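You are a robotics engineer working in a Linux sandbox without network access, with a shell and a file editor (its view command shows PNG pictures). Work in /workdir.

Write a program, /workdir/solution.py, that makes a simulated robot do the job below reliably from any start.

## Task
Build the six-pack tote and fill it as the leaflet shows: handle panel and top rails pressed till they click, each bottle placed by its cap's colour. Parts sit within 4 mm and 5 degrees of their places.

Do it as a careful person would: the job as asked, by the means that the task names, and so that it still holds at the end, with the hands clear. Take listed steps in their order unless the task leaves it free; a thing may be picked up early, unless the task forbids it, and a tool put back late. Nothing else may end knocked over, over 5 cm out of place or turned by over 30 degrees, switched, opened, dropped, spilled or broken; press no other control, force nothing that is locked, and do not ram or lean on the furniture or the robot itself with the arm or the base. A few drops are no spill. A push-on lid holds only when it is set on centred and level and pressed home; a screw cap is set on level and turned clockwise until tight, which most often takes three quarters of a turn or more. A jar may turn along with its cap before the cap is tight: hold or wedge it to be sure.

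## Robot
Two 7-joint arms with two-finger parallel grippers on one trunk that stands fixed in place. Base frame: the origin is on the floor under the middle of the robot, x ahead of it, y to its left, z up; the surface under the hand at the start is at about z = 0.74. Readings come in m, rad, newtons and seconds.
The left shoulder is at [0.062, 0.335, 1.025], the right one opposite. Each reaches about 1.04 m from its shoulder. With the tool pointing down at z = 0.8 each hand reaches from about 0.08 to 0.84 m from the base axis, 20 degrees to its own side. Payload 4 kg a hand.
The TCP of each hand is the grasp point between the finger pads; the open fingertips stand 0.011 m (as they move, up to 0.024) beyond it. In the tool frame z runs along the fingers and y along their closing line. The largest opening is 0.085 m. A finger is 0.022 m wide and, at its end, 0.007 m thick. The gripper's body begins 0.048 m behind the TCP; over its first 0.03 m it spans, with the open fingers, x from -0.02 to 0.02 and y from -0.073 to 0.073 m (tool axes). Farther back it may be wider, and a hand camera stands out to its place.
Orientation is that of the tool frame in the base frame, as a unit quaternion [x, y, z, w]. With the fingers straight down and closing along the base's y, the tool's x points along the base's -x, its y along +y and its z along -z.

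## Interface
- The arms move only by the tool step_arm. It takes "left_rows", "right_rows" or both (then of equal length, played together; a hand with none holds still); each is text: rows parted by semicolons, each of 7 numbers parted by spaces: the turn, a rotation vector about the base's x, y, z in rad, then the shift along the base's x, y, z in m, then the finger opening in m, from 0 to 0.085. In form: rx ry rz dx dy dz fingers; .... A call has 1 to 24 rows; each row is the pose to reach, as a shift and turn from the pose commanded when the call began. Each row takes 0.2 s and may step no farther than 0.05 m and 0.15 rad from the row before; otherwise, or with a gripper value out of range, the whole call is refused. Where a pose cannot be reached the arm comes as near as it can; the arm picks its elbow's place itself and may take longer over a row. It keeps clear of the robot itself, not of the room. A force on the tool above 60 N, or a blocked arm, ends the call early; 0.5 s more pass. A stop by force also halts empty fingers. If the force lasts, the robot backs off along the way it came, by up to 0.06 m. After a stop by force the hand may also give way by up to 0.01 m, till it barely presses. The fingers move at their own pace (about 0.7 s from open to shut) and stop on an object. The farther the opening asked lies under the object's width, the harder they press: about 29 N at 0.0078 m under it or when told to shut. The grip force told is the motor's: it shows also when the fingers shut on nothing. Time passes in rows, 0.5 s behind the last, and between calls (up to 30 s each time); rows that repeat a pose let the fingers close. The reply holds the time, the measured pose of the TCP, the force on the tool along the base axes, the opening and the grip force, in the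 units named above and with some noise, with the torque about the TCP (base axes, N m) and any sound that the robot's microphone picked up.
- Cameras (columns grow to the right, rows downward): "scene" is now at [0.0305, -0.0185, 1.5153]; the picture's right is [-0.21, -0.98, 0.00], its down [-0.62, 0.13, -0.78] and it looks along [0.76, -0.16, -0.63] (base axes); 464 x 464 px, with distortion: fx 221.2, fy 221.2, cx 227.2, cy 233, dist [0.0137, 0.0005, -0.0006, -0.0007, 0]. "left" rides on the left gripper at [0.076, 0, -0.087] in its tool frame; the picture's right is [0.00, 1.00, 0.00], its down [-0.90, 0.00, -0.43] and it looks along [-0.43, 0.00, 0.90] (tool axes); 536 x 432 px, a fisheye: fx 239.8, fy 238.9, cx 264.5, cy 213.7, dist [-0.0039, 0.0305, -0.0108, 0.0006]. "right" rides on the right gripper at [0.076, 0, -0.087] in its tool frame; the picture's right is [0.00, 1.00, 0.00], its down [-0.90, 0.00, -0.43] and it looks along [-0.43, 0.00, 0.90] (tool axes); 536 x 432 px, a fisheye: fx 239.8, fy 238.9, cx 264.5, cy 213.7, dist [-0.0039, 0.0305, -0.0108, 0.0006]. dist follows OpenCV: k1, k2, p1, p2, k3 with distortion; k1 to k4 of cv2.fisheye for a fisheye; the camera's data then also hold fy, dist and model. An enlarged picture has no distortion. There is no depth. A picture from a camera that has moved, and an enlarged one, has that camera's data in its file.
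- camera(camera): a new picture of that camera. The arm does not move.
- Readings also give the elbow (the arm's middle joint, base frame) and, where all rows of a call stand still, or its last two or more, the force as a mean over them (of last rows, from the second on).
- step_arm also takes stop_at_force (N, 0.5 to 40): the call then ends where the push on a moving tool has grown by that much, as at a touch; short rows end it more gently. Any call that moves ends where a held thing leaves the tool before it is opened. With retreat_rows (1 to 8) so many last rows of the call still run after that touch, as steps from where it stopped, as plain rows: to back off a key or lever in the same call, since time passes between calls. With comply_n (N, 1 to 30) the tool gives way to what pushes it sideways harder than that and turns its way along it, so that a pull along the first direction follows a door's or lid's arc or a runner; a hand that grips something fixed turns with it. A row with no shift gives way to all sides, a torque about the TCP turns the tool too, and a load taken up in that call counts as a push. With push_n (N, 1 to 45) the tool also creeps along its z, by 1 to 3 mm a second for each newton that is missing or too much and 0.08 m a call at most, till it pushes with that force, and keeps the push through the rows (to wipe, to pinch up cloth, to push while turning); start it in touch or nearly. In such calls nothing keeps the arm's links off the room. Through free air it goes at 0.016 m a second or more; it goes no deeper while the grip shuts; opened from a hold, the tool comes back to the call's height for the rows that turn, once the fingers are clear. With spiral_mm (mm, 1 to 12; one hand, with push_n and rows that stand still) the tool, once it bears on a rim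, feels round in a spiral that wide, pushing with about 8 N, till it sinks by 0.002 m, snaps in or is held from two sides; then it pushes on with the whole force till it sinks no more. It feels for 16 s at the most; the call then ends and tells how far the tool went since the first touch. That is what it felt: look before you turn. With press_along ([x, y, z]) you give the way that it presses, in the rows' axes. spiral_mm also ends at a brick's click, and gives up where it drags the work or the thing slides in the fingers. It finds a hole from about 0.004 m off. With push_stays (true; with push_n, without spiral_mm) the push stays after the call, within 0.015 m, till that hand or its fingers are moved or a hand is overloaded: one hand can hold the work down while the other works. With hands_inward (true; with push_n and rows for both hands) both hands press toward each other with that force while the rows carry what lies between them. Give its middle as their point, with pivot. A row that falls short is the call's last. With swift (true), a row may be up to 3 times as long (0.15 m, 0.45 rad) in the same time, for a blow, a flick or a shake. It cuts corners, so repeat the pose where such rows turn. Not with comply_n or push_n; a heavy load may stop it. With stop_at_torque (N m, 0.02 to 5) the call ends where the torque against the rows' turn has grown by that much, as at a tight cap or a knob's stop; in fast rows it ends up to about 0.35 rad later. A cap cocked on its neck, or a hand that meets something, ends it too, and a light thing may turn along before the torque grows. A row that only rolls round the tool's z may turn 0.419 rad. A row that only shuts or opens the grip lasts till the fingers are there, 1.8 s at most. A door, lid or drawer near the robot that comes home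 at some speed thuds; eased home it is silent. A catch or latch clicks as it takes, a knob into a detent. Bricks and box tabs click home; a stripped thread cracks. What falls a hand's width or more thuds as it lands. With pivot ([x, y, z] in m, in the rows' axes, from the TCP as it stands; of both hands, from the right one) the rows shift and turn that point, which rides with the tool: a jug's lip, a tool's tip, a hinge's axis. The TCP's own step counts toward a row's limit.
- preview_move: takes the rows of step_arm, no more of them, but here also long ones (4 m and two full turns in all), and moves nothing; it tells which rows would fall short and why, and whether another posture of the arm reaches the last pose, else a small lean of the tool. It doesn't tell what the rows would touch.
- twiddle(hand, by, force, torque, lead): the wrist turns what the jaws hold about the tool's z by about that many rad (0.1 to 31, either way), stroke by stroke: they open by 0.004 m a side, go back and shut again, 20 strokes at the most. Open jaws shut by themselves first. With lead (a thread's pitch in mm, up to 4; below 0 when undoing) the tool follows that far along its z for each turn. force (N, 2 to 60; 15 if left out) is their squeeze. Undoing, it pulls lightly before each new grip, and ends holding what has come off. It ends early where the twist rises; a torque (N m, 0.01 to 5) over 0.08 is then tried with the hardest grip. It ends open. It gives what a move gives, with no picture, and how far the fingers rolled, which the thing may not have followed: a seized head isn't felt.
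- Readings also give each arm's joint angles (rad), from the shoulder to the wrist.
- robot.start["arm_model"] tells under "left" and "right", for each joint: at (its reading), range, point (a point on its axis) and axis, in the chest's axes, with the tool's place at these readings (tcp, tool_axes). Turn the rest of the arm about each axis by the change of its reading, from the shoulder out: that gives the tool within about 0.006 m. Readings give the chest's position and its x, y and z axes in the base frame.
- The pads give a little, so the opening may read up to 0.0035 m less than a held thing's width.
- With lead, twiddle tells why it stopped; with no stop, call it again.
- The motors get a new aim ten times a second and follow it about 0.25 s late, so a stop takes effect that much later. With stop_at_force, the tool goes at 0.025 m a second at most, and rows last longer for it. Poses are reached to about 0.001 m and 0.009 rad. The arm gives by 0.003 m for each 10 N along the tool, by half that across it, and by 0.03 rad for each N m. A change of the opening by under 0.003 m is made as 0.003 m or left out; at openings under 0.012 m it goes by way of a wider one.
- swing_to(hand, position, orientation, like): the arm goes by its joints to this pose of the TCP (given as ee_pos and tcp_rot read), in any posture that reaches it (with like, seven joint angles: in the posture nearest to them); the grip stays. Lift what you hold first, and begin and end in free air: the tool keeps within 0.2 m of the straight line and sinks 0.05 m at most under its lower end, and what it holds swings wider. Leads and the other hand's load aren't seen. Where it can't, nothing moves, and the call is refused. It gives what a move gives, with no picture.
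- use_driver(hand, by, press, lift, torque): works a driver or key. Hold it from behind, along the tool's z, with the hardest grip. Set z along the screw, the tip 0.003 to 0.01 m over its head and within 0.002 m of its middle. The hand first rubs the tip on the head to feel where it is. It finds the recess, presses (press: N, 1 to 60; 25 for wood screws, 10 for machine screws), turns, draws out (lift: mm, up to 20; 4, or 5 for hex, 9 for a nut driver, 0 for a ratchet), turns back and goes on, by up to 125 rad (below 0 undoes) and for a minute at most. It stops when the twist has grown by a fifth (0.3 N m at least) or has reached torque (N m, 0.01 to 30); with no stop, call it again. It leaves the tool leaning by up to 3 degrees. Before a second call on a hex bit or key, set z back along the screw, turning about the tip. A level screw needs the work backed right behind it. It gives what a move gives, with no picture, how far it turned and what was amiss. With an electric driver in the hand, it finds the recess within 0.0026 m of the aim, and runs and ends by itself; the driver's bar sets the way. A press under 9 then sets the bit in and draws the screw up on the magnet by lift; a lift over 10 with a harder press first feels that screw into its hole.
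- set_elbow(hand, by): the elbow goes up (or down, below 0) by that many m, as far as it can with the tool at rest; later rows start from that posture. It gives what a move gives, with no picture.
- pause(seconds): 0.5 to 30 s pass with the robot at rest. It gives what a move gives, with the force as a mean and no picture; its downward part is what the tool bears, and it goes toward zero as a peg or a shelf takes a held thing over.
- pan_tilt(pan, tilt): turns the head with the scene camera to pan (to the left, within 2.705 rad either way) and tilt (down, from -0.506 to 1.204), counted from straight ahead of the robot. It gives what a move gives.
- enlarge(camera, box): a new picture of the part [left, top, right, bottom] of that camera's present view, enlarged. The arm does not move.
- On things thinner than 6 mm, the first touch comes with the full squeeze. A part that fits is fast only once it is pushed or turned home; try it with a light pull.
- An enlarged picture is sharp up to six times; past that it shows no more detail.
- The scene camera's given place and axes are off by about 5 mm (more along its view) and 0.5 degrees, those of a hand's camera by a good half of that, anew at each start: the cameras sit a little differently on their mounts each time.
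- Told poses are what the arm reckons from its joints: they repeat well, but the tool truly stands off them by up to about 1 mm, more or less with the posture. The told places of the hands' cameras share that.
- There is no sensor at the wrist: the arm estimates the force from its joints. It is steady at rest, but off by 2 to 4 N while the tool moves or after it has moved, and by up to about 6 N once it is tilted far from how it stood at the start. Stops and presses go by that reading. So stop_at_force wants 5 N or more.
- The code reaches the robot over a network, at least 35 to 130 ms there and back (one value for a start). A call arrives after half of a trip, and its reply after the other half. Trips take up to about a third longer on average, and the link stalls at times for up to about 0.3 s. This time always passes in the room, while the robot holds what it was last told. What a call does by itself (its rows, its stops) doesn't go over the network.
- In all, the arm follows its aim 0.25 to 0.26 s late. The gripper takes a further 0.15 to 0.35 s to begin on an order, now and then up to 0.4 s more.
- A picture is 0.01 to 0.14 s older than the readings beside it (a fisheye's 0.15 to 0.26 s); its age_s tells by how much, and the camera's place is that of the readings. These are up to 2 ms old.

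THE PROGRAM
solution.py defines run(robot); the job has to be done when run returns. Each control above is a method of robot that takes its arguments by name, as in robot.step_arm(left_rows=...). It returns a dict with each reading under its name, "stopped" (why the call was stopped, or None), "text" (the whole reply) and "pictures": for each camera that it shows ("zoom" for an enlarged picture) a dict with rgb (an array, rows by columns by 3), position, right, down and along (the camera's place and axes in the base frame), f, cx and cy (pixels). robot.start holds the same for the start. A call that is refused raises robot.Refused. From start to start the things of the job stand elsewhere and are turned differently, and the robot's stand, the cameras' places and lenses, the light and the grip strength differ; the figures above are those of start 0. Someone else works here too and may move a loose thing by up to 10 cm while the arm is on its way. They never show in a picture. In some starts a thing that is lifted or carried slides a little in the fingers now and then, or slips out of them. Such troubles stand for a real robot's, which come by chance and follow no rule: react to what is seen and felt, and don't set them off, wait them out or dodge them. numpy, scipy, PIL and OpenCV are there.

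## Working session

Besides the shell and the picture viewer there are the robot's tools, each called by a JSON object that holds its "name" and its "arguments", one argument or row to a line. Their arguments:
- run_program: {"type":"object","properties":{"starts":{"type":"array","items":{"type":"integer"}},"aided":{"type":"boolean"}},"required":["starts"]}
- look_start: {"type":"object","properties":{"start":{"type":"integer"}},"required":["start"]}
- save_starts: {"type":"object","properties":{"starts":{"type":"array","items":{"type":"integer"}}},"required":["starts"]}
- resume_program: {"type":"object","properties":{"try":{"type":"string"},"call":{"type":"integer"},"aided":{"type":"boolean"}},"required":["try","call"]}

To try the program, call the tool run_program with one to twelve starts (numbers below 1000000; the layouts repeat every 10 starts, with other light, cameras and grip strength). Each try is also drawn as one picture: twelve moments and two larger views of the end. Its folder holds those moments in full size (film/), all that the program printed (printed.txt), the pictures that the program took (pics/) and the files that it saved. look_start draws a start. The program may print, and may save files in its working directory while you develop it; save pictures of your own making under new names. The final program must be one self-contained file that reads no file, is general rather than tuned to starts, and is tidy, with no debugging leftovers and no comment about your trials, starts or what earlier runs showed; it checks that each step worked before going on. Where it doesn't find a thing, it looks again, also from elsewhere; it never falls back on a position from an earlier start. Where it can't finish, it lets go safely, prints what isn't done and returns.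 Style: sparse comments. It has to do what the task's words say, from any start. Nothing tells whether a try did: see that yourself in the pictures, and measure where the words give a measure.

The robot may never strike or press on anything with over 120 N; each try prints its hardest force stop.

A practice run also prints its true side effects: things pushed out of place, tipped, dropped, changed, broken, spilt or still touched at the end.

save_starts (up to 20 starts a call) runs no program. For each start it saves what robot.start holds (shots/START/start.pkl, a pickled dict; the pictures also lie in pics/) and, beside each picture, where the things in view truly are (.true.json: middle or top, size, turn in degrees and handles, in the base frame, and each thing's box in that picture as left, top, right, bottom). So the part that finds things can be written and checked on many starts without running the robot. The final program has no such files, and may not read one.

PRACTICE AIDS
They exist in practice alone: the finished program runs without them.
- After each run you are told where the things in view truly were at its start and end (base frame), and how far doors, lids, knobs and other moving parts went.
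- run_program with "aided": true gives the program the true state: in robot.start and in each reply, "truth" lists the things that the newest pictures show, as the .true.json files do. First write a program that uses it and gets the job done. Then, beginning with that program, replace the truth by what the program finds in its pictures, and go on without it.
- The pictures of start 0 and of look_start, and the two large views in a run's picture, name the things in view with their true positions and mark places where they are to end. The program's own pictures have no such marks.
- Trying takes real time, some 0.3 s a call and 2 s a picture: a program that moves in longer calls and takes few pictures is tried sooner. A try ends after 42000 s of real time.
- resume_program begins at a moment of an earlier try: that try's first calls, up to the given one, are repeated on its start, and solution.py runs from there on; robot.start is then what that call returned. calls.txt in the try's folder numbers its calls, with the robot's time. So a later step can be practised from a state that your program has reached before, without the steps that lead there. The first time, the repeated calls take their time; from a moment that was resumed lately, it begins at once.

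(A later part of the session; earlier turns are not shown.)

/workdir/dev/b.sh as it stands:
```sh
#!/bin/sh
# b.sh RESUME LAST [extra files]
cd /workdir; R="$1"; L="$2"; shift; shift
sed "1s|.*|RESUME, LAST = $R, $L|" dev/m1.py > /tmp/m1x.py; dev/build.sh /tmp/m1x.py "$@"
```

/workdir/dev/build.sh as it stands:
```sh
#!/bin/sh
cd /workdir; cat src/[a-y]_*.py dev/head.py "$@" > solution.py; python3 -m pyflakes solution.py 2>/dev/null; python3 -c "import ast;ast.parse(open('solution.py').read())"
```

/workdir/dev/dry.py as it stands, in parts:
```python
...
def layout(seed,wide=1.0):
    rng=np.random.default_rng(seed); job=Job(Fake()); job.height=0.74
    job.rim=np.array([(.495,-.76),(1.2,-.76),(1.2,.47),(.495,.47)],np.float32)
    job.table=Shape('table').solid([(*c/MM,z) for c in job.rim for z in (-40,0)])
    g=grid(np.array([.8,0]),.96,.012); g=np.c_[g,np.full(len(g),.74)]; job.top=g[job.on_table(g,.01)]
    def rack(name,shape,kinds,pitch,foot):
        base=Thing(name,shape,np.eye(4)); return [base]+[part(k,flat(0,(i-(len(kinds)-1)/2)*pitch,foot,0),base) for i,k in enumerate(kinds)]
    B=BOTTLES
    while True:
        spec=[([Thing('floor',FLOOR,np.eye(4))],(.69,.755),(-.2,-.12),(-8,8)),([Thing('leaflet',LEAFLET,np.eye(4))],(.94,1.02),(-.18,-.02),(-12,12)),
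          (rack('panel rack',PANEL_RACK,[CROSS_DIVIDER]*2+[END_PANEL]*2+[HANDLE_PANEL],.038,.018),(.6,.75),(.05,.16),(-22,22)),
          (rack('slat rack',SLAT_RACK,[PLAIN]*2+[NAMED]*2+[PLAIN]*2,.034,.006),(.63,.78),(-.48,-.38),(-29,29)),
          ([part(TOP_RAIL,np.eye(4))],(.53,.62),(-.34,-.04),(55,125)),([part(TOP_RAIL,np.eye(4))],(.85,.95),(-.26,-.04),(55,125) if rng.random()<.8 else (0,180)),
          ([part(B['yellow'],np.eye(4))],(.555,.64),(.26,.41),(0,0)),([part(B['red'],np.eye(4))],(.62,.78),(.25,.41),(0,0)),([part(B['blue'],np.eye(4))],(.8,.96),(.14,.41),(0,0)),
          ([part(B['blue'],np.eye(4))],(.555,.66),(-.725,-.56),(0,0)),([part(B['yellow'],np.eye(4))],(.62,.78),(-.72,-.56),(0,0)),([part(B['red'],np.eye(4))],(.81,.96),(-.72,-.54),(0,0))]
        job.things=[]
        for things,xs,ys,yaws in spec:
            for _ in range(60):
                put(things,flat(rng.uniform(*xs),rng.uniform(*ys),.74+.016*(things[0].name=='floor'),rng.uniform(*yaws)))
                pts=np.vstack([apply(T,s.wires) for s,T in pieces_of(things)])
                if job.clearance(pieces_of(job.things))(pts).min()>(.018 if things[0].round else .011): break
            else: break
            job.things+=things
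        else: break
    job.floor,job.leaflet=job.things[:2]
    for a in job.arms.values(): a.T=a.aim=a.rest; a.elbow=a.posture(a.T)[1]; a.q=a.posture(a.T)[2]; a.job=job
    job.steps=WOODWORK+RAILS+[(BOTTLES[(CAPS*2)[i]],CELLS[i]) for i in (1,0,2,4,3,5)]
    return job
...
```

```bash
cd /workdir; sed -i 's|job.steps=WOODWORK+RAILS+\[(BOTTLES\[(CAPS\*2)\[i\]\],CELLS\[i\])|job.steps=WOODWORK+RAILS+[(BOTTLES[CAPS[int(os.environ.get("ORDER","012012")[i])]],CELLS[i])|' dev/dry.py; grep -c ORDER dev/dry.py; dev/b.sh None 99; (ORDER=210210 timeout 570 python3 dev/dry.py 4 6 > /tmp/dryA.txt 2>&1 &) ; ORDER=110022 timeout 570 python3 dev/dry.py 6 8 > /tmp/dryB.txt 2>&1; sleep 8; cat /tmp/dryA.txt /tmp/dryB.txt; grep -h -E "RELAY|PLAN .*bottle" /tmp/dry/[4-7].txt | cut -c1-60
```

```text
1
4 ok 19 158s maxcost 1.6 []
5 ok 19 146s maxcost 1.6 []
6 ok 19 142s maxcost 1.4 []
7 ok 19 155s maxcost 1.4 []
PLAN red-capped bottle left 0.28 [722.6 400.3 937.0|180.00 -
PLAN blue-capped bottle right -0.37 [626.0 -646.5 936.0|180.
PLAN yellow-capped bottle right -0.20 [730.8 -596.7 936.0|18
PLAN red-capped bottle right -0.37 [879.0 -654.9 935.0|180.0
PLAN blue-capped bottle left -0.75 [842.9 391.0 936.0|180.00
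PLAN yellow-capped bottle left -0.66 [597.0 335.0 935.0|180.
PLAN red-capped bottle left 0.81 [769.3 263.7 937.0|180.00 -
PLAN blue-capped bottle right -0.37 [653.3 -633.2 936.0|180.
PLAN yellow-capped bottle right -0.21 [738.6 -612.1 936.0|18
PLAN red-capped bottle right 0.38 [879.6 -680.1 935.0|180.00
PLAN blue-capped bottle left -0.65 [858.9 396.8 937.0|180.00
PLAN yellow-capped bottle left 0.36 [598.0 295.4 936.0|-180.
PLAN red-capped bottle left 0.47 [671.1 316.9 937.0|180.00 -
PLAN red-capped bottle right 1.28 [891.4 -563.6 937.0|180.00
PLAN yellow-capped bottle right -0.23 [663.9 -647.7 936.0|18
PLAN blue-capped bottle left -0.70 [872.7 285.6 935.0|180.00
PLAN yellow-capped bottle left -0.60 [566.9 325.9 936.0|180.
PLAN blue-capped bottle right -0.27 [561.3 -685.6 936.0|180.
PLAN red-capped bottle right -0.29 [832.5 -573.1 936.0|180.0
RELAY red-capped bottle left -0.77 [620.6 382.8 740.0|0.00 0
PLAN red-capped bottle right -0.06 [812.0 -48.0 937.0|180.00
PLAN yellow-capped bottle right -0.21 [759.4 -662.2 936.0|18
PLAN blue-capped bottle left -0.70 [842.8 377.7 935.0|180.00
PLAN yellow-capped bottle left -0.64 [613.8 290.1 936.0|180.
PLAN blue-capped bottle right -0.12 [644.0 -619.4 935.0|180.
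```

```bash
cd /workdir; sed -i 's/^SALT, FIRST, ROWS, RAILS_TOO = .*/SALT, FIRST, ROWS, RAILS_TOO = 11, (1, 8), (8, 30), False/' dev/inj.py; dev/b.sh None 99 dev/inj.py; tail -2 dev/inj.py | cut -c1-120; df -h . | tail -1
```

```text
    if INJ['at'] and INJ['picks'] + 1 >= INJ['at'][1] and not any(t.fallen for t in job.things): LAST = min(LAST, job.do
SALT, FIRST, ROWS, RAILS_TOO = 11, (1, 8), (8, 30), False
/dev/vda        252G  9.2G   72G  12% /
```

{"name": "run_program", "arguments": {
  "starts": [190,191,192,193,194,195,196,197,198,199]
}}

```text
start 190: the program ran to its end; ended at 1141 s after 633 calls; force stops 0; side effects: none; picture: runs/054_start190/film.png
truly, at the start (base frame, m): tote floor middle [0.705, -0.185, 0.748], turned -93.0 degrees; end panel middle [0.626, 0.095, 0.806], turned -79.0 degrees; cross divider middle [0.641, 0.02, 0.787], turned 11.0 degrees; end panel middle [0.618, 0.132, 0.806], turned -79.0 degrees; cross divider middle [0.633, 0.057, 0.787], turned 11.0 degrees; plain slat middle [0.75, -0.377, 0.762], turned 5.0 degrees; plain slat middle [0.753, -0.411, 0.762], turned 5.0 degrees; name slat middle [0.756, -0.445, 0.762], turned 5.0 degrees; name slat middle [0.759, -0.479, 0.762], turned 5.0 degrees; plain slat middle [0.762, -0.513, 0.762], turned 5.0 degrees; plain slat middle [0.765, -0.547, 0.762], turned 5.0 degrees; yellow-capped bottle middle [0.605, 0.323, 0.853], turned -170.0 degrees; red-capped bottle middle [0.695, 0.334, 0.853], turned -82.0 degrees; blue-capped bottle middle [0.883, 0.147, 0.853], turned 87.0 degrees; yellow-capped bottle middle [0.715, -0.686, 0.853], turned -84.0 degrees; red-capped bottle middle [0.828, -0.679, 0.853], turned 117.0 degrees
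truly, at the end (base frame, m): tote floor middle [0.62, -0.176, 0.748], turned -93.0 degrees; end panel middle [0.625, -0.069, 0.804], turned 88.0 degrees; cross divider middle [0.618, -0.212, 0.785], turned -3.0 degrees; end panel middle [0.615, -0.284, 0.804], turned -92.0 degrees; cross divider middle [0.621, -0.142, 0.785], turned -3.0 degrees; plain slat middle [0.691, -0.18, 0.772], turned -93.0 degrees; plain slat middle [0.549, -0.174, 0.772], turned -93.0 degrees; name slat middle [0.757, -0.449, 0.762], turned 5.0 degrees; name slat middle [0.759, -0.483, 0.762], turned 5.0 degrees; plain slat middle [0.762, -0.517, 0.762], turned 5.0 degrees; plain slat middle [0.765, -0.551, 0.762], turned 5.0 degrees; yellow-capped bottle middle [0.605, 0.323, 0.853], turned -170.0 degrees; red-capped bottle middle [0.695, 0.334, 0.853], turned -82.0 degrees; blue-capped bottle middle [0.883, 0.147, 0.853], turned 87.0 degrees; yellow-capped bottle middle [0.715, -0.686, 0.853], turned -84.0 degrees; red-capped bottle middle [0.828, -0.679, 0.853], turned 117.0 degrees

start 191: the program ran to its end; ended at 1323 s after 689 calls; force stops 0; side effects: none; picture: runs/054_start191/film.png
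truly, at the start (base frame, m): tote floor middle [0.719, -0.164, 0.748], turned -85.0 degrees; end panel middle [0.69, 0.112, 0.806], turned -78.0 degrees; cross divider middle [0.705, 0.038, 0.787], turned 12.0 degrees; end panel middle [0.682, 0.149, 0.806], turned -78.0 degrees; cross divider middle [0.697, 0.075, 0.787], turned 12.0 degrees; plain slat middle [0.622, -0.354, 0.762], turned 20.0 degrees; plain slat middle [0.634, -0.386, 0.762], turned 20.0 degrees; name slat middle [0.646, -0.418, 0.762], turned 20.0 degrees; name slat middle [0.657, -0.45, 0.762], turned 20.0 degrees; plain slat middle [0.669, -0.482, 0.762], turned 20.0 degrees; plain slat middle [0.681, -0.514, 0.762], turned 20.0 degrees; yellow-capped bottle middle [0.569, 0.32, 0.853], turned -101.0 degrees; red-capped bottle middle [0.689, 0.312, 0.853], turned -66.0 degrees; blue-capped bottle middle [0.895, 0.358, 0.853], turned 170.0 degrees; yellow-capped bottle middle [0.664, -0.604, 0.853], turned 84.0 degrees; red-capped bottle middle [0.862, -0.667, 0.853], turned 110.0 degrees
truly, at the end (base frame, m): tote floor middle [0.625, -0.151, 0.748], turned -85.0 degrees; end panel middle [0.616, -0.044, 0.804], turned 95.0 degrees; cross divider middle [0.629, -0.186, 0.785], turned 5.0 degrees; end panel middle [0.636, -0.259, 0.804], turned -85.0 degrees; cross divider middle [0.622, -0.116, 0.785], turned 5.0 degrees; plain slat middle [0.622, -0.354, 0.762], turned 20.0 degrees; plain slat middle [0.634, -0.386, 0.762], turned 20.0 degrees; name slat middle [0.646, -0.418, 0.762], turned 20.0 degrees; name slat middle [0.657, -0.45, 0.762], turned 20.0 degrees; plain slat middle [0.669, -0.482, 0.762], turned 20.0 degrees; plain slat middle [0.681, -0.514, 0.762], turned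 20.0 degrees; yellow-capped bottle middle [0.569, 0.32, 0.853], turned -101.0 degrees; red-capped bottle middle [0.689, 0.312, 0.853], turned -66.0 degrees; blue-capped bottle middle [0.895, 0.358, 0.853], turned 170.0 degrees; yellow-capped bottle middle [0.664, -0.604, 0.853], turned 84.0 degrees; red-capped bottle middle [0.862, -0.667, 0.853], turned 110.0 degrees

start 192: the program ran to its end; ended at 1293 s after 711 calls; force stops 0; side effects: none; picture: runs/054_start192/film.png
truly, at the start (base frame, m): tote floor middle [0.709, -0.131, 0.748], turned -96.0 degrees; end panel middle [0.661, 0.135, 0.806], turned -91.0 degrees; cross divider middle [0.659, 0.059, 0.787], turned -1.0 degrees; end panel middle [0.662, 0.173, 0.806], turned -91.0 degrees; cross divider middle [0.66, 0.097, 0.787], turned -1.0 degrees; plain slat middle [0.664, -0.353, 0.762], turned 27.0 degrees; plain slat middle [0.679, -0.384, 0.762], turned 27.0 degrees; name slat middle [0.694, -0.414, 0.762], turned 27.0 degrees; name slat middle [0.71, -0.444, 0.762], turned 27.0 degrees; plain slat middle [0.725, -0.475, 0.762], turned 27.0 degrees; plain slat middle [0.74, -0.505, 0.762], turned 27.0 degrees; yellow-capped bottle middle [0.6, 0.298, 0.853], turned -28.0 degrees; red-capped bottle middle [0.761, 0.382, 0.853], turned -63.0 degrees; blue-capped bottle middle [0.921, 0.286, 0.853], turned -67.0 degrees; yellow-capped bottle middle [0.74, -0.607, 0.853], turned 91.0 degrees; red-capped bottle middle [0.942, -0.589, 0.853], turned 135.0 degrees
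truly, at the end (base frame, m): tote floor middle [0.622, -0.118, 0.748], turned -96.0 degrees; end panel middle [0.633, -0.011, 0.804], turned 84.0 degrees; cross divider middle [0.625, -0.084, 0.785], turned -6.0 degrees; end panel middle [0.61, -0.226, 0.804], turned -96.0 degrees; cross divider middle [0.618, -0.153, 0.785], turned -6.0 degrees; plain slat middle [0.692, -0.126, 0.772], turned -96.0 degrees; plain slat middle [0.55, -0.11, 0.772], turned 84.0 degrees; name slat middle [0.692, -0.127, 0.804], turned -96.0 degrees; name slat middle [0.71, -0.446, 0.762], turned 27.0 degrees; plain slat middle [0.725, -0.476, 0.762], turned 27.0 degrees; plain slat middle [0.741, -0.506, 0.762], turned 27.0 degrees; yellow-capped bottle middle [0.6, 0.298, 0.853], turned -28.0 degrees; red-capped bottle middle [0.761, 0.382, 0.853], turned -63.0 degrees; blue-capped bottle middle [0.921, 0.286, 0.853], turned -67.0 degrees; yellow-capped bottle middle [0.74, -0.607, 0.853], turned 91.0 degrees; red-capped bottle middle [0.942, -0.589, 0.853], turned 135.0 degrees

start 193: the program ran to its end; ended at 1660 s after 489 calls; force stops 0; side effects: tote cross on the floor; picture: runs/054_start193/film.png
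truly, at the start (base frame, m): tote floor middle [0.72, -0.15, 0.748], turned -90.0 degrees; end panel middle [0.656, 0.132, 0.806], turned -102.0 degrees; cross divider middle [0.641, 0.058, 0.787], turned -12.0 degrees; end panel middle [0.664, 0.17, 0.806], turned -102.0 degrees; cross divider middle [0.648, 0.095, 0.787], turned -12.0 degrees; plain slat middle [0.736, -0.332, 0.762], turned 17.0 degrees; plain slat middle [0.747, -0.365, 0.762], turned 17.0 degrees; name slat middle [0.757, -0.397, 0.762], turned 17.0 degrees; name slat middle [0.767, -0.429, 0.762], turned 17.0 degrees; plain slat middle [0.777, -0.462, 0.762], turned 17.0 degrees; plain slat middle [0.787, -0.494, 0.762], turned 17.0 degrees; yellow-capped bottle middle [0.615, 0.392, 0.853], turned -91.0 degrees; red-capped bottle middle [0.695, 0.297, 0.853], turned -102.0 degrees; blue-capped bottle middle [0.864, 0.395, 0.853], turned 6.0 degrees; yellow-capped bottle middle [0.663, -0.592, 0.853], turned 15.0 degrees; red-capped bottle middle [0.862, -0.641, 0.853], turned -166.0 degrees
truly, at the end (base frame, m): tote floor middle [0.613, -0.146, 0.748], turned -90.0 degrees; end panel middle [0.613, -0.038, 0.804], turned 90.0 degrees; cross divider middle [0.613, -0.181, 0.785], turned 0.0 degrees; end panel middle [0.613, -0.254, 0.804], turned -90.0 degrees; cross divider middle [0.502, -0.62, 0.003], turned -104.0 degrees; plain slat middle [0.736, -0.332, 0.762], turned 17.0 degrees; plain slat middle [0.747, -0.365, 0.762], turned 17.0 degrees; name slat middle [0.757, -0.397, 0.762], turned 17.0 degrees; name slat middle [0.767, -0.429, 0.762], turned 17.0 degrees; plain slat middle [0.777, -0.462, 0.762], turned 17.0 degrees; plain slat middle [0.787, -0.494, 0.762], turned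 17.0 degrees; yellow-capped bottle middle [0.615, 0.392, 0.853], turned -91.0 degrees; red-capped bottle middle [0.695, 0.297, 0.853], turned -102.0 degrees; blue-capped bottle middle [0.864, 0.395, 0.853], turned 6.0 degrees; yellow-capped bottle middle [0.663, -0.592, 0.853], turned 15.0 degrees; red-capped bottle middle [0.862, -0.641, 0.853], turned -166.0 degrees
RuntimeError('gave up: the divider is not to be seen')

start 194: the program ran to its end; ended at 742 s after 348 calls; force stops 0; side effects: none; picture: runs/054_start194/film.png
truly, at the start (base frame, m): tote floor middle [0.74, -0.193, 0.748], turned -94.0 degrees; end panel middle [0.619, 0.064, 0.806], turned -92.0 degrees; cross divider middle [0.617, -0.012, 0.787], turned -2.0 degrees; end panel middle [0.62, 0.102, 0.806], turned -92.0 degrees; cross divider middle [0.618, 0.026, 0.787], turned -2.0 degrees; plain slat middle [0.692, -0.356, 0.762], turned 2.0 degrees; plain slat middle [0.693, -0.39, 0.762], turned 2.0 degrees; name slat middle [0.694, -0.424, 0.762], turned 2.0 degrees; name slat middle [0.695, -0.458, 0.762], turned 2.0 degrees; plain slat middle [0.696, -0.492, 0.762], turned 2.0 degrees; plain slat middle [0.697, -0.526, 0.762], turned 2.0 degrees; yellow-capped bottle middle [0.595, 0.276, 0.853], turned -117.0 degrees; red-capped bottle middle [0.689, 0.308, 0.853], turned -100.0 degrees; blue-capped bottle middle [0.803, 0.237, 0.853], turned 63.0 degrees; yellow-capped bottle middle [0.622, -0.591, 0.853], turned -88.0 degrees; red-capped bottle middle [0.904, -0.665, 0.853], turned 40.0 degrees
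truly, at the end (base frame, m): tote floor middle [0.598, -0.18, 0.748], turned -94.0 degrees; end panel middle [0.606, -0.072, 0.804], turned 86.0 degrees; cross divider middle [0.617, -0.013, 0.787], turned -2.0 degrees; end panel middle [0.591, -0.288, 0.804], turned -94.0 degrees; cross divider middle [0.699, -0.137, 0.756], turned -12.0 degrees; plain slat middle [0.692, -0.356, 0.762], turned 2.0 degrees; plain slat middle [0.693, -0.39, 0.762], turned 2.0 degrees; name slat middle [0.694, -0.424, 0.762], turned 2.0 degrees; name slat middle [0.695, -0.458, 0.762], turned 2.0 degrees; plain slat middle [0.696, -0.492, 0.762], turned 2.0 degrees; plain slat middle [0.697, -0.526, 0.762], turned 2.0 degrees; yellow-capped bottle middle [0.595, 0.276, 0.853], turned -117.0 degrees; red-capped bottle middle [0.689, 0.308, 0.853], turned -100.0 degrees; blue-capped bottle middle [0.803, 0.237, 0.853], turned 63.0 degrees; yellow-capped bottle middle [0.622, -0.591, 0.853], turned -88.0 degrees; red-capped bottle middle [0.904, -0.665, 0.853], turned 40.0 degrees
RuntimeError('gave up: the divider lies where no hand gets at it')

start 195: the program ran to its end; ended at 1101 s after 640 calls; force stops 0; side effects: none; picture: runs/054_start195/film.png
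truly, at the start (base frame, m): tote floor middle [0.712, -0.169, 0.748], turned -91.0 degrees; end panel middle [0.714, 0.121, 0.806], turned -87.0 degrees; cross divider middle [0.718, 0.045, 0.787], turned 3.0 degrees; end panel middle [0.711, 0.159, 0.806], turned -87.0 degrees; cross divider middle [0.716, 0.083, 0.787], turned 3.0 degrees; plain slat middle [0.668, -0.366, 0.762], turned 16.0 degrees; plain slat middle [0.677, -0.399, 0.762], turned 16.0 degrees; name slat middle [0.686, -0.432, 0.762], turned 16.0 degrees; name slat middle [0.696, -0.465, 0.762], turned 16.0 degrees; plain slat middle [0.705, -0.497, 0.762], turned 16.0 degrees; plain slat middle [0.714, -0.53, 0.762], turned 16.0 degrees; yellow-capped bottle middle [0.568, 0.308, 0.853], turned 148.0 degrees; red-capped bottle middle [0.751, 0.313, 0.853], turned 154.0 degrees; blue-capped bottle middle [0.901, 0.304, 0.853], turned -15.0 degrees; yellow-capped bottle middle [0.708, -0.638, 0.853], turned -70.0 degrees; red-capped bottle middle [0.891, -0.6, 0.853], turned -133.0 degrees
truly, at the end (base frame, m): tote floor middle [0.611, -0.163, 0.748], turned -91.0 degrees; end panel middle [0.613, -0.054, 0.804], turned 89.0 degrees; cross divider middle [0.612, -0.127, 0.785], turned -1.0 degrees; end panel middle [0.61, -0.271, 0.804], turned -91.0 degrees; cross divider middle [0.611, -0.197, 0.785], turned -1.0 degrees; plain slat middle [0.668, -0.366, 0.762], turned 16.0 degrees; plain slat middle [0.677, -0.399, 0.762], turned 16.0 degrees; name slat middle [0.686, -0.432, 0.762], turned 16.0 degrees; name slat middle [0.696, -0.465, 0.762], turned 16.0 degrees; plain slat middle [0.705, -0.497, 0.762], turned 16.0 degrees; plain slat middle [0.714, -0.53, 0.762], turned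 16.0 degrees; yellow-capped bottle middle [0.568, 0.308, 0.853], turned 148.0 degrees; red-capped bottle middle [0.751, 0.313, 0.853], turned 154.0 degrees; blue-capped bottle middle [0.901, 0.304, 0.853], turned -15.0 degrees; yellow-capped bottle middle [0.708, -0.638, 0.853], turned -70.0 degrees; red-capped bottle middle [0.891, -0.6, 0.853], turned -133.0 degrees

start 196: the program ran to its end; ended at 1104 s after 630 calls; force stops 0; side effects: none; picture: runs/054_start196/film.png
truly, at the start (base frame, m): tote floor middle [0.733, -0.151, 0.748], turned -90.0 degrees; end panel middle [0.72, 0.088, 0.806], turned -93.0 degrees; cross divider middle [0.716, 0.012, 0.787], turned -3.0 degrees; end panel middle [0.722, 0.126, 0.806], turned -93.0 degrees; cross divider middle [0.718, 0.05, 0.787], turned -3.0 degrees; plain slat middle [0.723, -0.31, 0.762], turned 1.0 degrees; plain slat middle [0.723, -0.344, 0.762], turned 1.0 degrees; name slat middle [0.724, -0.378, 0.762], turned 1.0 degrees; name slat middle [0.724, -0.412, 0.762], turned 1.0 degrees; plain slat middle [0.724, -0.446, 0.762], turned 1.0 degrees; plain slat middle [0.725, -0.48, 0.762], turned 1.0 degrees; yellow-capped bottle middle [0.602, 0.361, 0.853], turned -152.0 degrees; red-capped bottle middle [0.713, 0.268, 0.853], turned 153.0 degrees; blue-capped bottle middle [0.949, 0.232, 0.853], turned -177.0 degrees; yellow-capped bottle middle [0.685, -0.607, 0.853], turned -58.0 degrees; red-capped bottle middle [0.89, -0.555, 0.853], turned 22.0 degrees
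truly, at the end (base frame, m): tote floor middle [0.6, -0.151, 0.748], turned -91.0 degrees; end panel middle [0.603, -0.043, 0.804], turned 89.0 degrees; cross divider middle [0.716, 0.012, 0.787], turned -3.0 degrees; end panel middle [0.598, -0.259, 0.804], turned -91.0 degrees; cross divider middle [0.6, -0.186, 0.785], turned -2.0 degrees; plain slat middle [0.723, -0.31, 0.762], turned 1.0 degrees; plain slat middle [0.723, -0.344, 0.762], turned 1.0 degrees; name slat middle [0.724, -0.378, 0.762], turned 1.0 degrees; name slat middle [0.724, -0.412, 0.762], turned 1.0 degrees; plain slat middle [0.724, -0.446, 0.762], turned 1.0 degrees; plain slat middle [0.725, -0.48, 0.762], turned 1.0 degrees; yellow-capped bottle middle [0.602, 0.361, 0.853], turned -152.0 degrees; red-capped bottle middle [0.713, 0.268, 0.853], turned 153.0 degrees; blue-capped bottle middle [0.949, 0.232, 0.853], turned -177.0 degrees; yellow-capped bottle middle [0.685, -0.607, 0.853], turned -58.0 degrees; red-capped bottle middle [0.89, -0.555, 0.853], turned 22.0 degrees

start 197: the program ran to its end; ended at 2226 s after 1115 calls; force stops 0; side effects: none; picture: runs/054_start197/film.png
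truly, at the start (base frame, m): tote floor middle [0.747, -0.148, 0.748], turned -95.0 degrees; end panel middle [0.674, 0.111, 0.806], turned -75.0 degrees; cross divider middle [0.693, 0.037, 0.787], turned 15.0 degrees; end panel middle [0.664, 0.148, 0.806], turned -75.0 degrees; cross divider middle [0.683, 0.074, 0.787], turned 15.0 degrees; plain slat middle [0.794, -0.349, 0.762], turned -21.0 degrees; plain slat middle [0.782, -0.381, 0.762], turned -21.0 degrees; name slat middle [0.77, -0.413, 0.762], turned -21.0 degrees; name slat middle [0.758, -0.445, 0.762], turned -21.0 degrees; plain slat middle [0.746, -0.477, 0.762], turned -21.0 degrees; plain slat middle [0.733, -0.508, 0.762], turned -21.0 degrees; yellow-capped bottle middle [0.614, 0.316, 0.853], turned 98.0 degrees; red-capped bottle middle [0.7, 0.289, 0.853], turned -102.0 degrees; blue-capped bottle middle [0.909, 0.249, 0.853], turned -120.0 degrees; yellow-capped bottle middle [0.708, -0.612, 0.853], turned -80.0 degrees; red-capped bottle middle [0.938, -0.55, 0.853], turned -44.0 degrees
truly, at the end (base frame, m): tote floor middle [0.614, -0.149, 0.748], turned -94.0 degrees; end panel middle [0.621, -0.041, 0.804], turned 86.0 degrees; cross divider middle [0.612, -0.183, 0.785], turned 176.0 degrees; end panel middle [0.607, -0.256, 0.804], turned -94.0 degrees; cross divider middle [0.616, -0.114, 0.785], turned -4.0 degrees; plain slat middle [0.794, -0.349, 0.762], turned -21.0 degrees; plain slat middle [0.782, -0.381, 0.762], turned -21.0 degrees; name slat middle [0.77, -0.413, 0.762], turned -21.0 degrees; name slat middle [0.758, -0.445, 0.762], turned -21.0 degrees; plain slat middle [0.746, -0.477, 0.762], turned -21.0 degrees; plain slat middle [0.733, -0.508, 0.762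], turned -21.0 degrees; yellow-capped bottle middle [0.614, 0.316, 0.853], turned 98.0 degrees; red-capped bottle middle [0.7, 0.289, 0.853], turned -102.0 degrees; blue-capped bottle middle [0.909, 0.249, 0.853], turned -120.0 degrees; yellow-capped bottle middle [0.708, -0.612, 0.853], turned -80.0 degrees; red-capped bottle middle [0.938, -0.55, 0.853], turned -44.0 degrees

start 198: the program ran to its end; ended at 597 s after 307 calls; force stops 0; side effects: none; picture: runs/054_start198/film.png
truly, at the start (base frame, m): tote floor middle [0.732, -0.17, 0.748], turned -89.0 degrees; end panel middle [0.675, 0.102, 0.806], turned -102.0 degrees; cross divider middle [0.659, 0.028, 0.787], turned -12.0 degrees; end panel middle [0.683, 0.14, 0.806], turned -102.0 degrees; cross divider middle [0.667, 0.065, 0.787], turned -12.0 degrees; plain slat middle [0.655, -0.351, 0.762], turned -5.0 degrees; plain slat middle [0.652, -0.385, 0.762], turned -5.0 degrees; name slat middle [0.649, -0.419, 0.762], turned -5.0 degrees; name slat middle [0.646, -0.453, 0.762], turned -5.0 degrees; plain slat middle [0.643, -0.487, 0.762], turned -5.0 degrees; plain slat middle [0.64, -0.521, 0.762], turned -5.0 degrees; yellow-capped bottle middle [0.568, 0.401, 0.853], turned -113.0 degrees; red-capped bottle middle [0.629, 0.301, 0.853], turned -9.0 degrees; blue-capped bottle middle [0.844, 0.285, 0.853], turned 76.0 degrees; yellow-capped bottle middle [0.707, -0.618, 0.853], turned -85.0 degrees; red-capped bottle middle [0.851, -0.599, 0.853], turned -65.0 degrees
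truly, at the end (base frame, m): tote floor middle [0.621, -0.15, 0.748], turned -89.0 degrees; end panel middle [0.62, -0.042, 0.804], turned 91.0 degrees; cross divider middle [0.621, -0.185, 0.785], turned 1.0 degrees; end panel middle [0.623, -0.258, 0.804], turned -89.0 degrees; cross divider middle [0.667, 0.065, 0.787], turned -12.0 degrees; plain slat middle [0.655, -0.351, 0.762], turned -5.0 degrees; plain slat middle [0.652, -0.385, 0.762], turned -5.0 degrees; name slat middle [0.649, -0.419, 0.762], turned -5.0 degrees; name slat middle [0.646, -0.453, 0.762], turned -5.0 degrees; plain slat middle [0.643, -0.487, 0.762], turned -5.0 degrees; plain slat middle [0.64, -0.521, 0.762], turned -5.0 degrees; yellow-capped bottle middle [0.568, 0.401, 0.853], turned -113.0 degrees; red-capped bottle middle [0.629, 0.301, 0.853], turned -9.0 degrees; blue-capped bottle middle [0.844, 0.285, 0.853], turned 76.0 degrees; yellow-capped bottle middle [0.707, -0.618, 0.853], turned -85.0 degrees; red-capped bottle middle [0.851, -0.599, 0.853], turned -65.0 degrees

start 199: the program ran to its end; ended at 2001 s after 724 calls; force stops 0; side effects: tote handle on the floor; picture: runs/054_start199/film.png
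truly, at the start (base frame, m): tote floor middle [0.696, -0.142, 0.748], turned 89.0 degrees; end panel middle [0.675, 0.141, 0.806], turned -93.0 degrees; cross divider middle [0.671, 0.065, 0.787], turned -3.0 degrees; end panel middle [0.677, 0.179, 0.806], turned -93.0 degrees; cross divider middle [0.673, 0.103, 0.787], turned -3.0 degrees; plain slat middle [0.676, -0.329, 0.762], turned 4.0 degrees; plain slat middle [0.679, -0.362, 0.762], turned 4.0 degrees; name slat middle [0.681, -0.396, 0.762], turned 4.0 degrees; name slat middle [0.684, -0.43, 0.762], turned 4.0 degrees; plain slat middle [0.686, -0.464, 0.762], turned 4.0 degrees; plain slat middle [0.689, -0.498, 0.762], turned 4.0 degrees; yellow-capped bottle middle [0.591, 0.328, 0.853], turned -100.0 degrees; red-capped bottle middle [0.717, 0.331, 0.853], turned -103.0 degrees; blue-capped bottle middle [0.909, 0.335, 0.853], turned -165.0 degrees; yellow-capped bottle middle [0.697, -0.641, 0.853], turned 49.0 degrees; red-capped bottle middle [0.9, -0.706, 0.853], turned 59.0 degrees
truly, at the end (base frame, m): tote floor middle [0.626, -0.138, 0.748], turned 89.0 degrees; end panel middle [0.628, -0.03, 0.804], turned 89.0 degrees; cross divider middle [0.626, -0.173, 0.785], turned -1.0 degrees; end panel middle [0.625, -0.246, 0.804], turned -91.0 degrees; cross divider middle [0.626, -0.103, 0.785], turned -1.0 degrees; plain slat middle [0.676, -0.329, 0.762], turned 4.0 degrees; plain slat middle [0.679, -0.362, 0.762], turned 4.0 degrees; name slat middle [0.681, -0.396, 0.762], turned 4.0 degrees; name slat middle [0.684, -0.43, 0.762], turned 4.0 degrees; plain slat middle [0.686, -0.464, 0.762], turned 4.0 degrees; plain slat middle [0.689, -0.498, 0.762], turned 4.0 degrees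; yellow-capped bottle middle [0.591, 0.328, 0.853], turned -100.0 degrees; red-capped bottle middle [0.717, 0.331, 0.853], turned -103.0 degrees; blue-capped bottle middle [0.909, 0.335, 0.853], turned -165.0 degrees; yellow-capped bottle middle [0.697, -0.641, 0.853], turned 49.0 degrees; red-capped bottle middle [0.9, -0.706, 0.853], turned 59.0 degrees
RuntimeError('gave up: the handle panel is not to be seen')
```

```bash
cd /workdir; ls; ls runs | tail -15; wc -l src/*.py; cat dev/final.py
```

```text
dev
pics
runs
shots
solution.py
src
src_v19
src_v24
src_v25
src_v27
src_v28
src_v29
src_v30
src_v31
src_v32
src_v33
src_v34
start0
050_start182
050_start187
051_start171
052_start170
053_start170
054_start190
054_start191
054_start192
054_start193
054_start194
054_start195
054_start196
054_start197
054_start198
054_start199
   117 src/a_geom.py
   299 src/b_shapes.py
   325 src/c_vision.py
   117 src/c_x_fallen.py
   190 src/d_arm.py
    62 src/e_eyes.py
   348 src/f_plan.py
   446 src/g_bench.py
  1037 src/h_job.py
  2941 total
# writes the tidy solution.py: the sources without the notes
import ast,glob,sys
src=''.join(open(f).read() for f in sorted(glob.glob('/workdir/src/[a-y]_*.py')))
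def only_note(s):
    if isinstance(s,ast.Expr): return isinstance(s.value,ast.Call) and getattr(s.value.func,'id',None)=='note'
    return isinstance(s,ast.If) and not s.orelse and all(map(only_note,s.body))
drop=set()
for n in ast.walk(ast.parse(src)):
    if only_note(n): drop|=set(range(n.lineno-1,n.end_lineno))
out=''.join(l for i,l in enumerate(src.splitlines(True)) if i not in drop).rstrip()+'\n'
tree=ast.parse(out); assert 'note(' not in out
for f in ast.walk(tree):
    if isinstance(f,ast.FunctionDef):
        names=[n for n in ast.walk(f) if isinstance(n,ast.Name)]
        un={n.id for n in names if isinstance(n.ctx,ast.Store)}-{n.id for n in names if isinstance(n.ctx,ast.Load)}-{'_'}
        if un: print('unused in',f.name,un)
import re
for n in set(re.findall(r'def (\w+)',out))|{t.id for s in tree.body if isinstance(s,ast.Assign) for x in s.targets for t in ast.walk(x) if isinstance(t,ast.Name)}|{a.name for s in tree.body if isinstance(s,ast.ImportFrom) for a in s.names}:
    if len(re.findall(r'\b'+n+r'\b',out))<2 and n!='run': print('never used',n)
open(sys.argv[1] if len(sys.argv)>1 else '/workdir/solution.py','w').write(out); print(len(out.splitlines()),'lines, longest',max(map(len,out.splitlines())))
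```

```bash
cd /workdir; python3 dev/final.py; for s in 193 194 199; do echo == $s; grep -E "AGAIN|DROP|LET|ADOPT|DRAG|PICK|DONE|INJ|STATE" runs/054_start$s/notes.txt | cut -c1-220 | tail -30; cat runs/054_start$s/printed.txt | tail -5; done
```

```text
2894 lines, longest 156
== 193
  58   89 INJECT [4, 5]
  97  164 STATE 0
 135  223 STATE 1
 185  306 STATE 2
 226  369 STATE 3
 244  408 LET divider [653.9 -0.6 886.3|0.24 0.27 -6.30]
 244  408 AGAIN the divider has slipped in the fingers
 248  416 STATE l2
 289  598 STATE e3
 289  598 AGAIN the divider is not to be seen
 289  598 STATE l4
 329  808 STATE e5
 329  808 AGAIN the divider is not to be seen
 329  808 STATE l6
 369 1025 STATE e7
 369 1025 AGAIN the divider is not to be seen
 369 1025 STATE l8
 409 1238 STATE e9
 409 1238 AGAIN the divider is not to be seen
 409 1238 STATE l10
 449 1449 STATE e11
 449 1449 AGAIN the divider is not to be seen
 449 1449 STATE l12
 489 1660 STATE e13
 489 1660 AGAIN the divider is not to be seen
RuntimeError('gave up: the divider is not to be seen')
== 194
 217  374 STATE 2
 239  418 LET divider [655.4 -162.8 797.9|-0.24 0.04 -3.07]
 239  418 AGAIN the divider has slipped in the fingers
 243  426 STATE l2
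 256  452 STATE t2
 257  452 DRAG right False [10.12 28.24  0.  ] [694.0 -226.2 778.7|180.00 0.00 70.29]
 269  498 STATE l3
 282  523 STATE t3
 282  523 STATE e4
 282  523 AGAIN the divider lies where no hand gets at it
 282  523 STATE l5
 295  566 STATE t5
 296  566 STATE e6
 296  566 AGAIN the divider lies where no hand gets at it
 296  566 STATE l7
 309  607 STATE t7
 310  607 STATE e8
 310  607 AGAIN the divider lies where no hand gets at it
 310  607 STATE l9
 323  649 STATE t9
 324  649 STATE e10
 324  649 AGAIN the divider lies where no hand gets at it
 324  649 STATE l11
 335  690 STATE t11
 336  690 STATE e12
 336  690 AGAIN the divider lies where no hand gets at it
 336  690 STATE l13
 347  730 STATE t13
 348  730 STATE e14
 348  730 AGAIN the divider lies where no hand gets at it
RuntimeError('gave up: the divider lies where no hand gets at it')
== 199
 336  612 STATE e4
 336  612 AGAIN the fingers did not close on the divider
 339  617 PICK right 0.30 70.00 [510.8 31.7 769.3|-164.01 -0.43 -3.37]
 344  630 STATE e5
 344  630 AGAIN the divider was not where it had been
 346  639 STATE l6
 365  669 STATE t6
 366  669 PICK left 1.34 70.00 [522.7 72.2 773.8|-157.65 0.09 -25.21]
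 446  812 STATE 4
 453  828 AGAIN it found no way there; nothing moved
 468  858 LET handle panel [630.0 102.4 877.5|0.14 0.02 -63.93]
 468  858 AGAIN the handle panel has slipped in the fingers
 472  867 STATE l8
 512 1032 STATE e9
 512 1032 AGAIN the handle panel is not to be seen
 512 1032 STATE l10
 557 1234 STATE e11
 557 1234 AGAIN the handle panel is not to be seen
 557 1234 STATE l12
 601 1433 STATE e13
 601 1433 AGAIN the handle panel is not to be seen
 601 1433 STATE l14
 642 1629 STATE e15
 642 1629 AGAIN the handle panel is not to be seen
 642 1629 STATE l16
 681 1819 STATE e17
 681 1819 AGAIN the handle panel is not to be seen
 681 1819 STATE l18
 723 2001 STATE e19
 723 2001 AGAIN the handle panel is not to be seen
RuntimeError('gave up: the handle panel is not to be seen')
```

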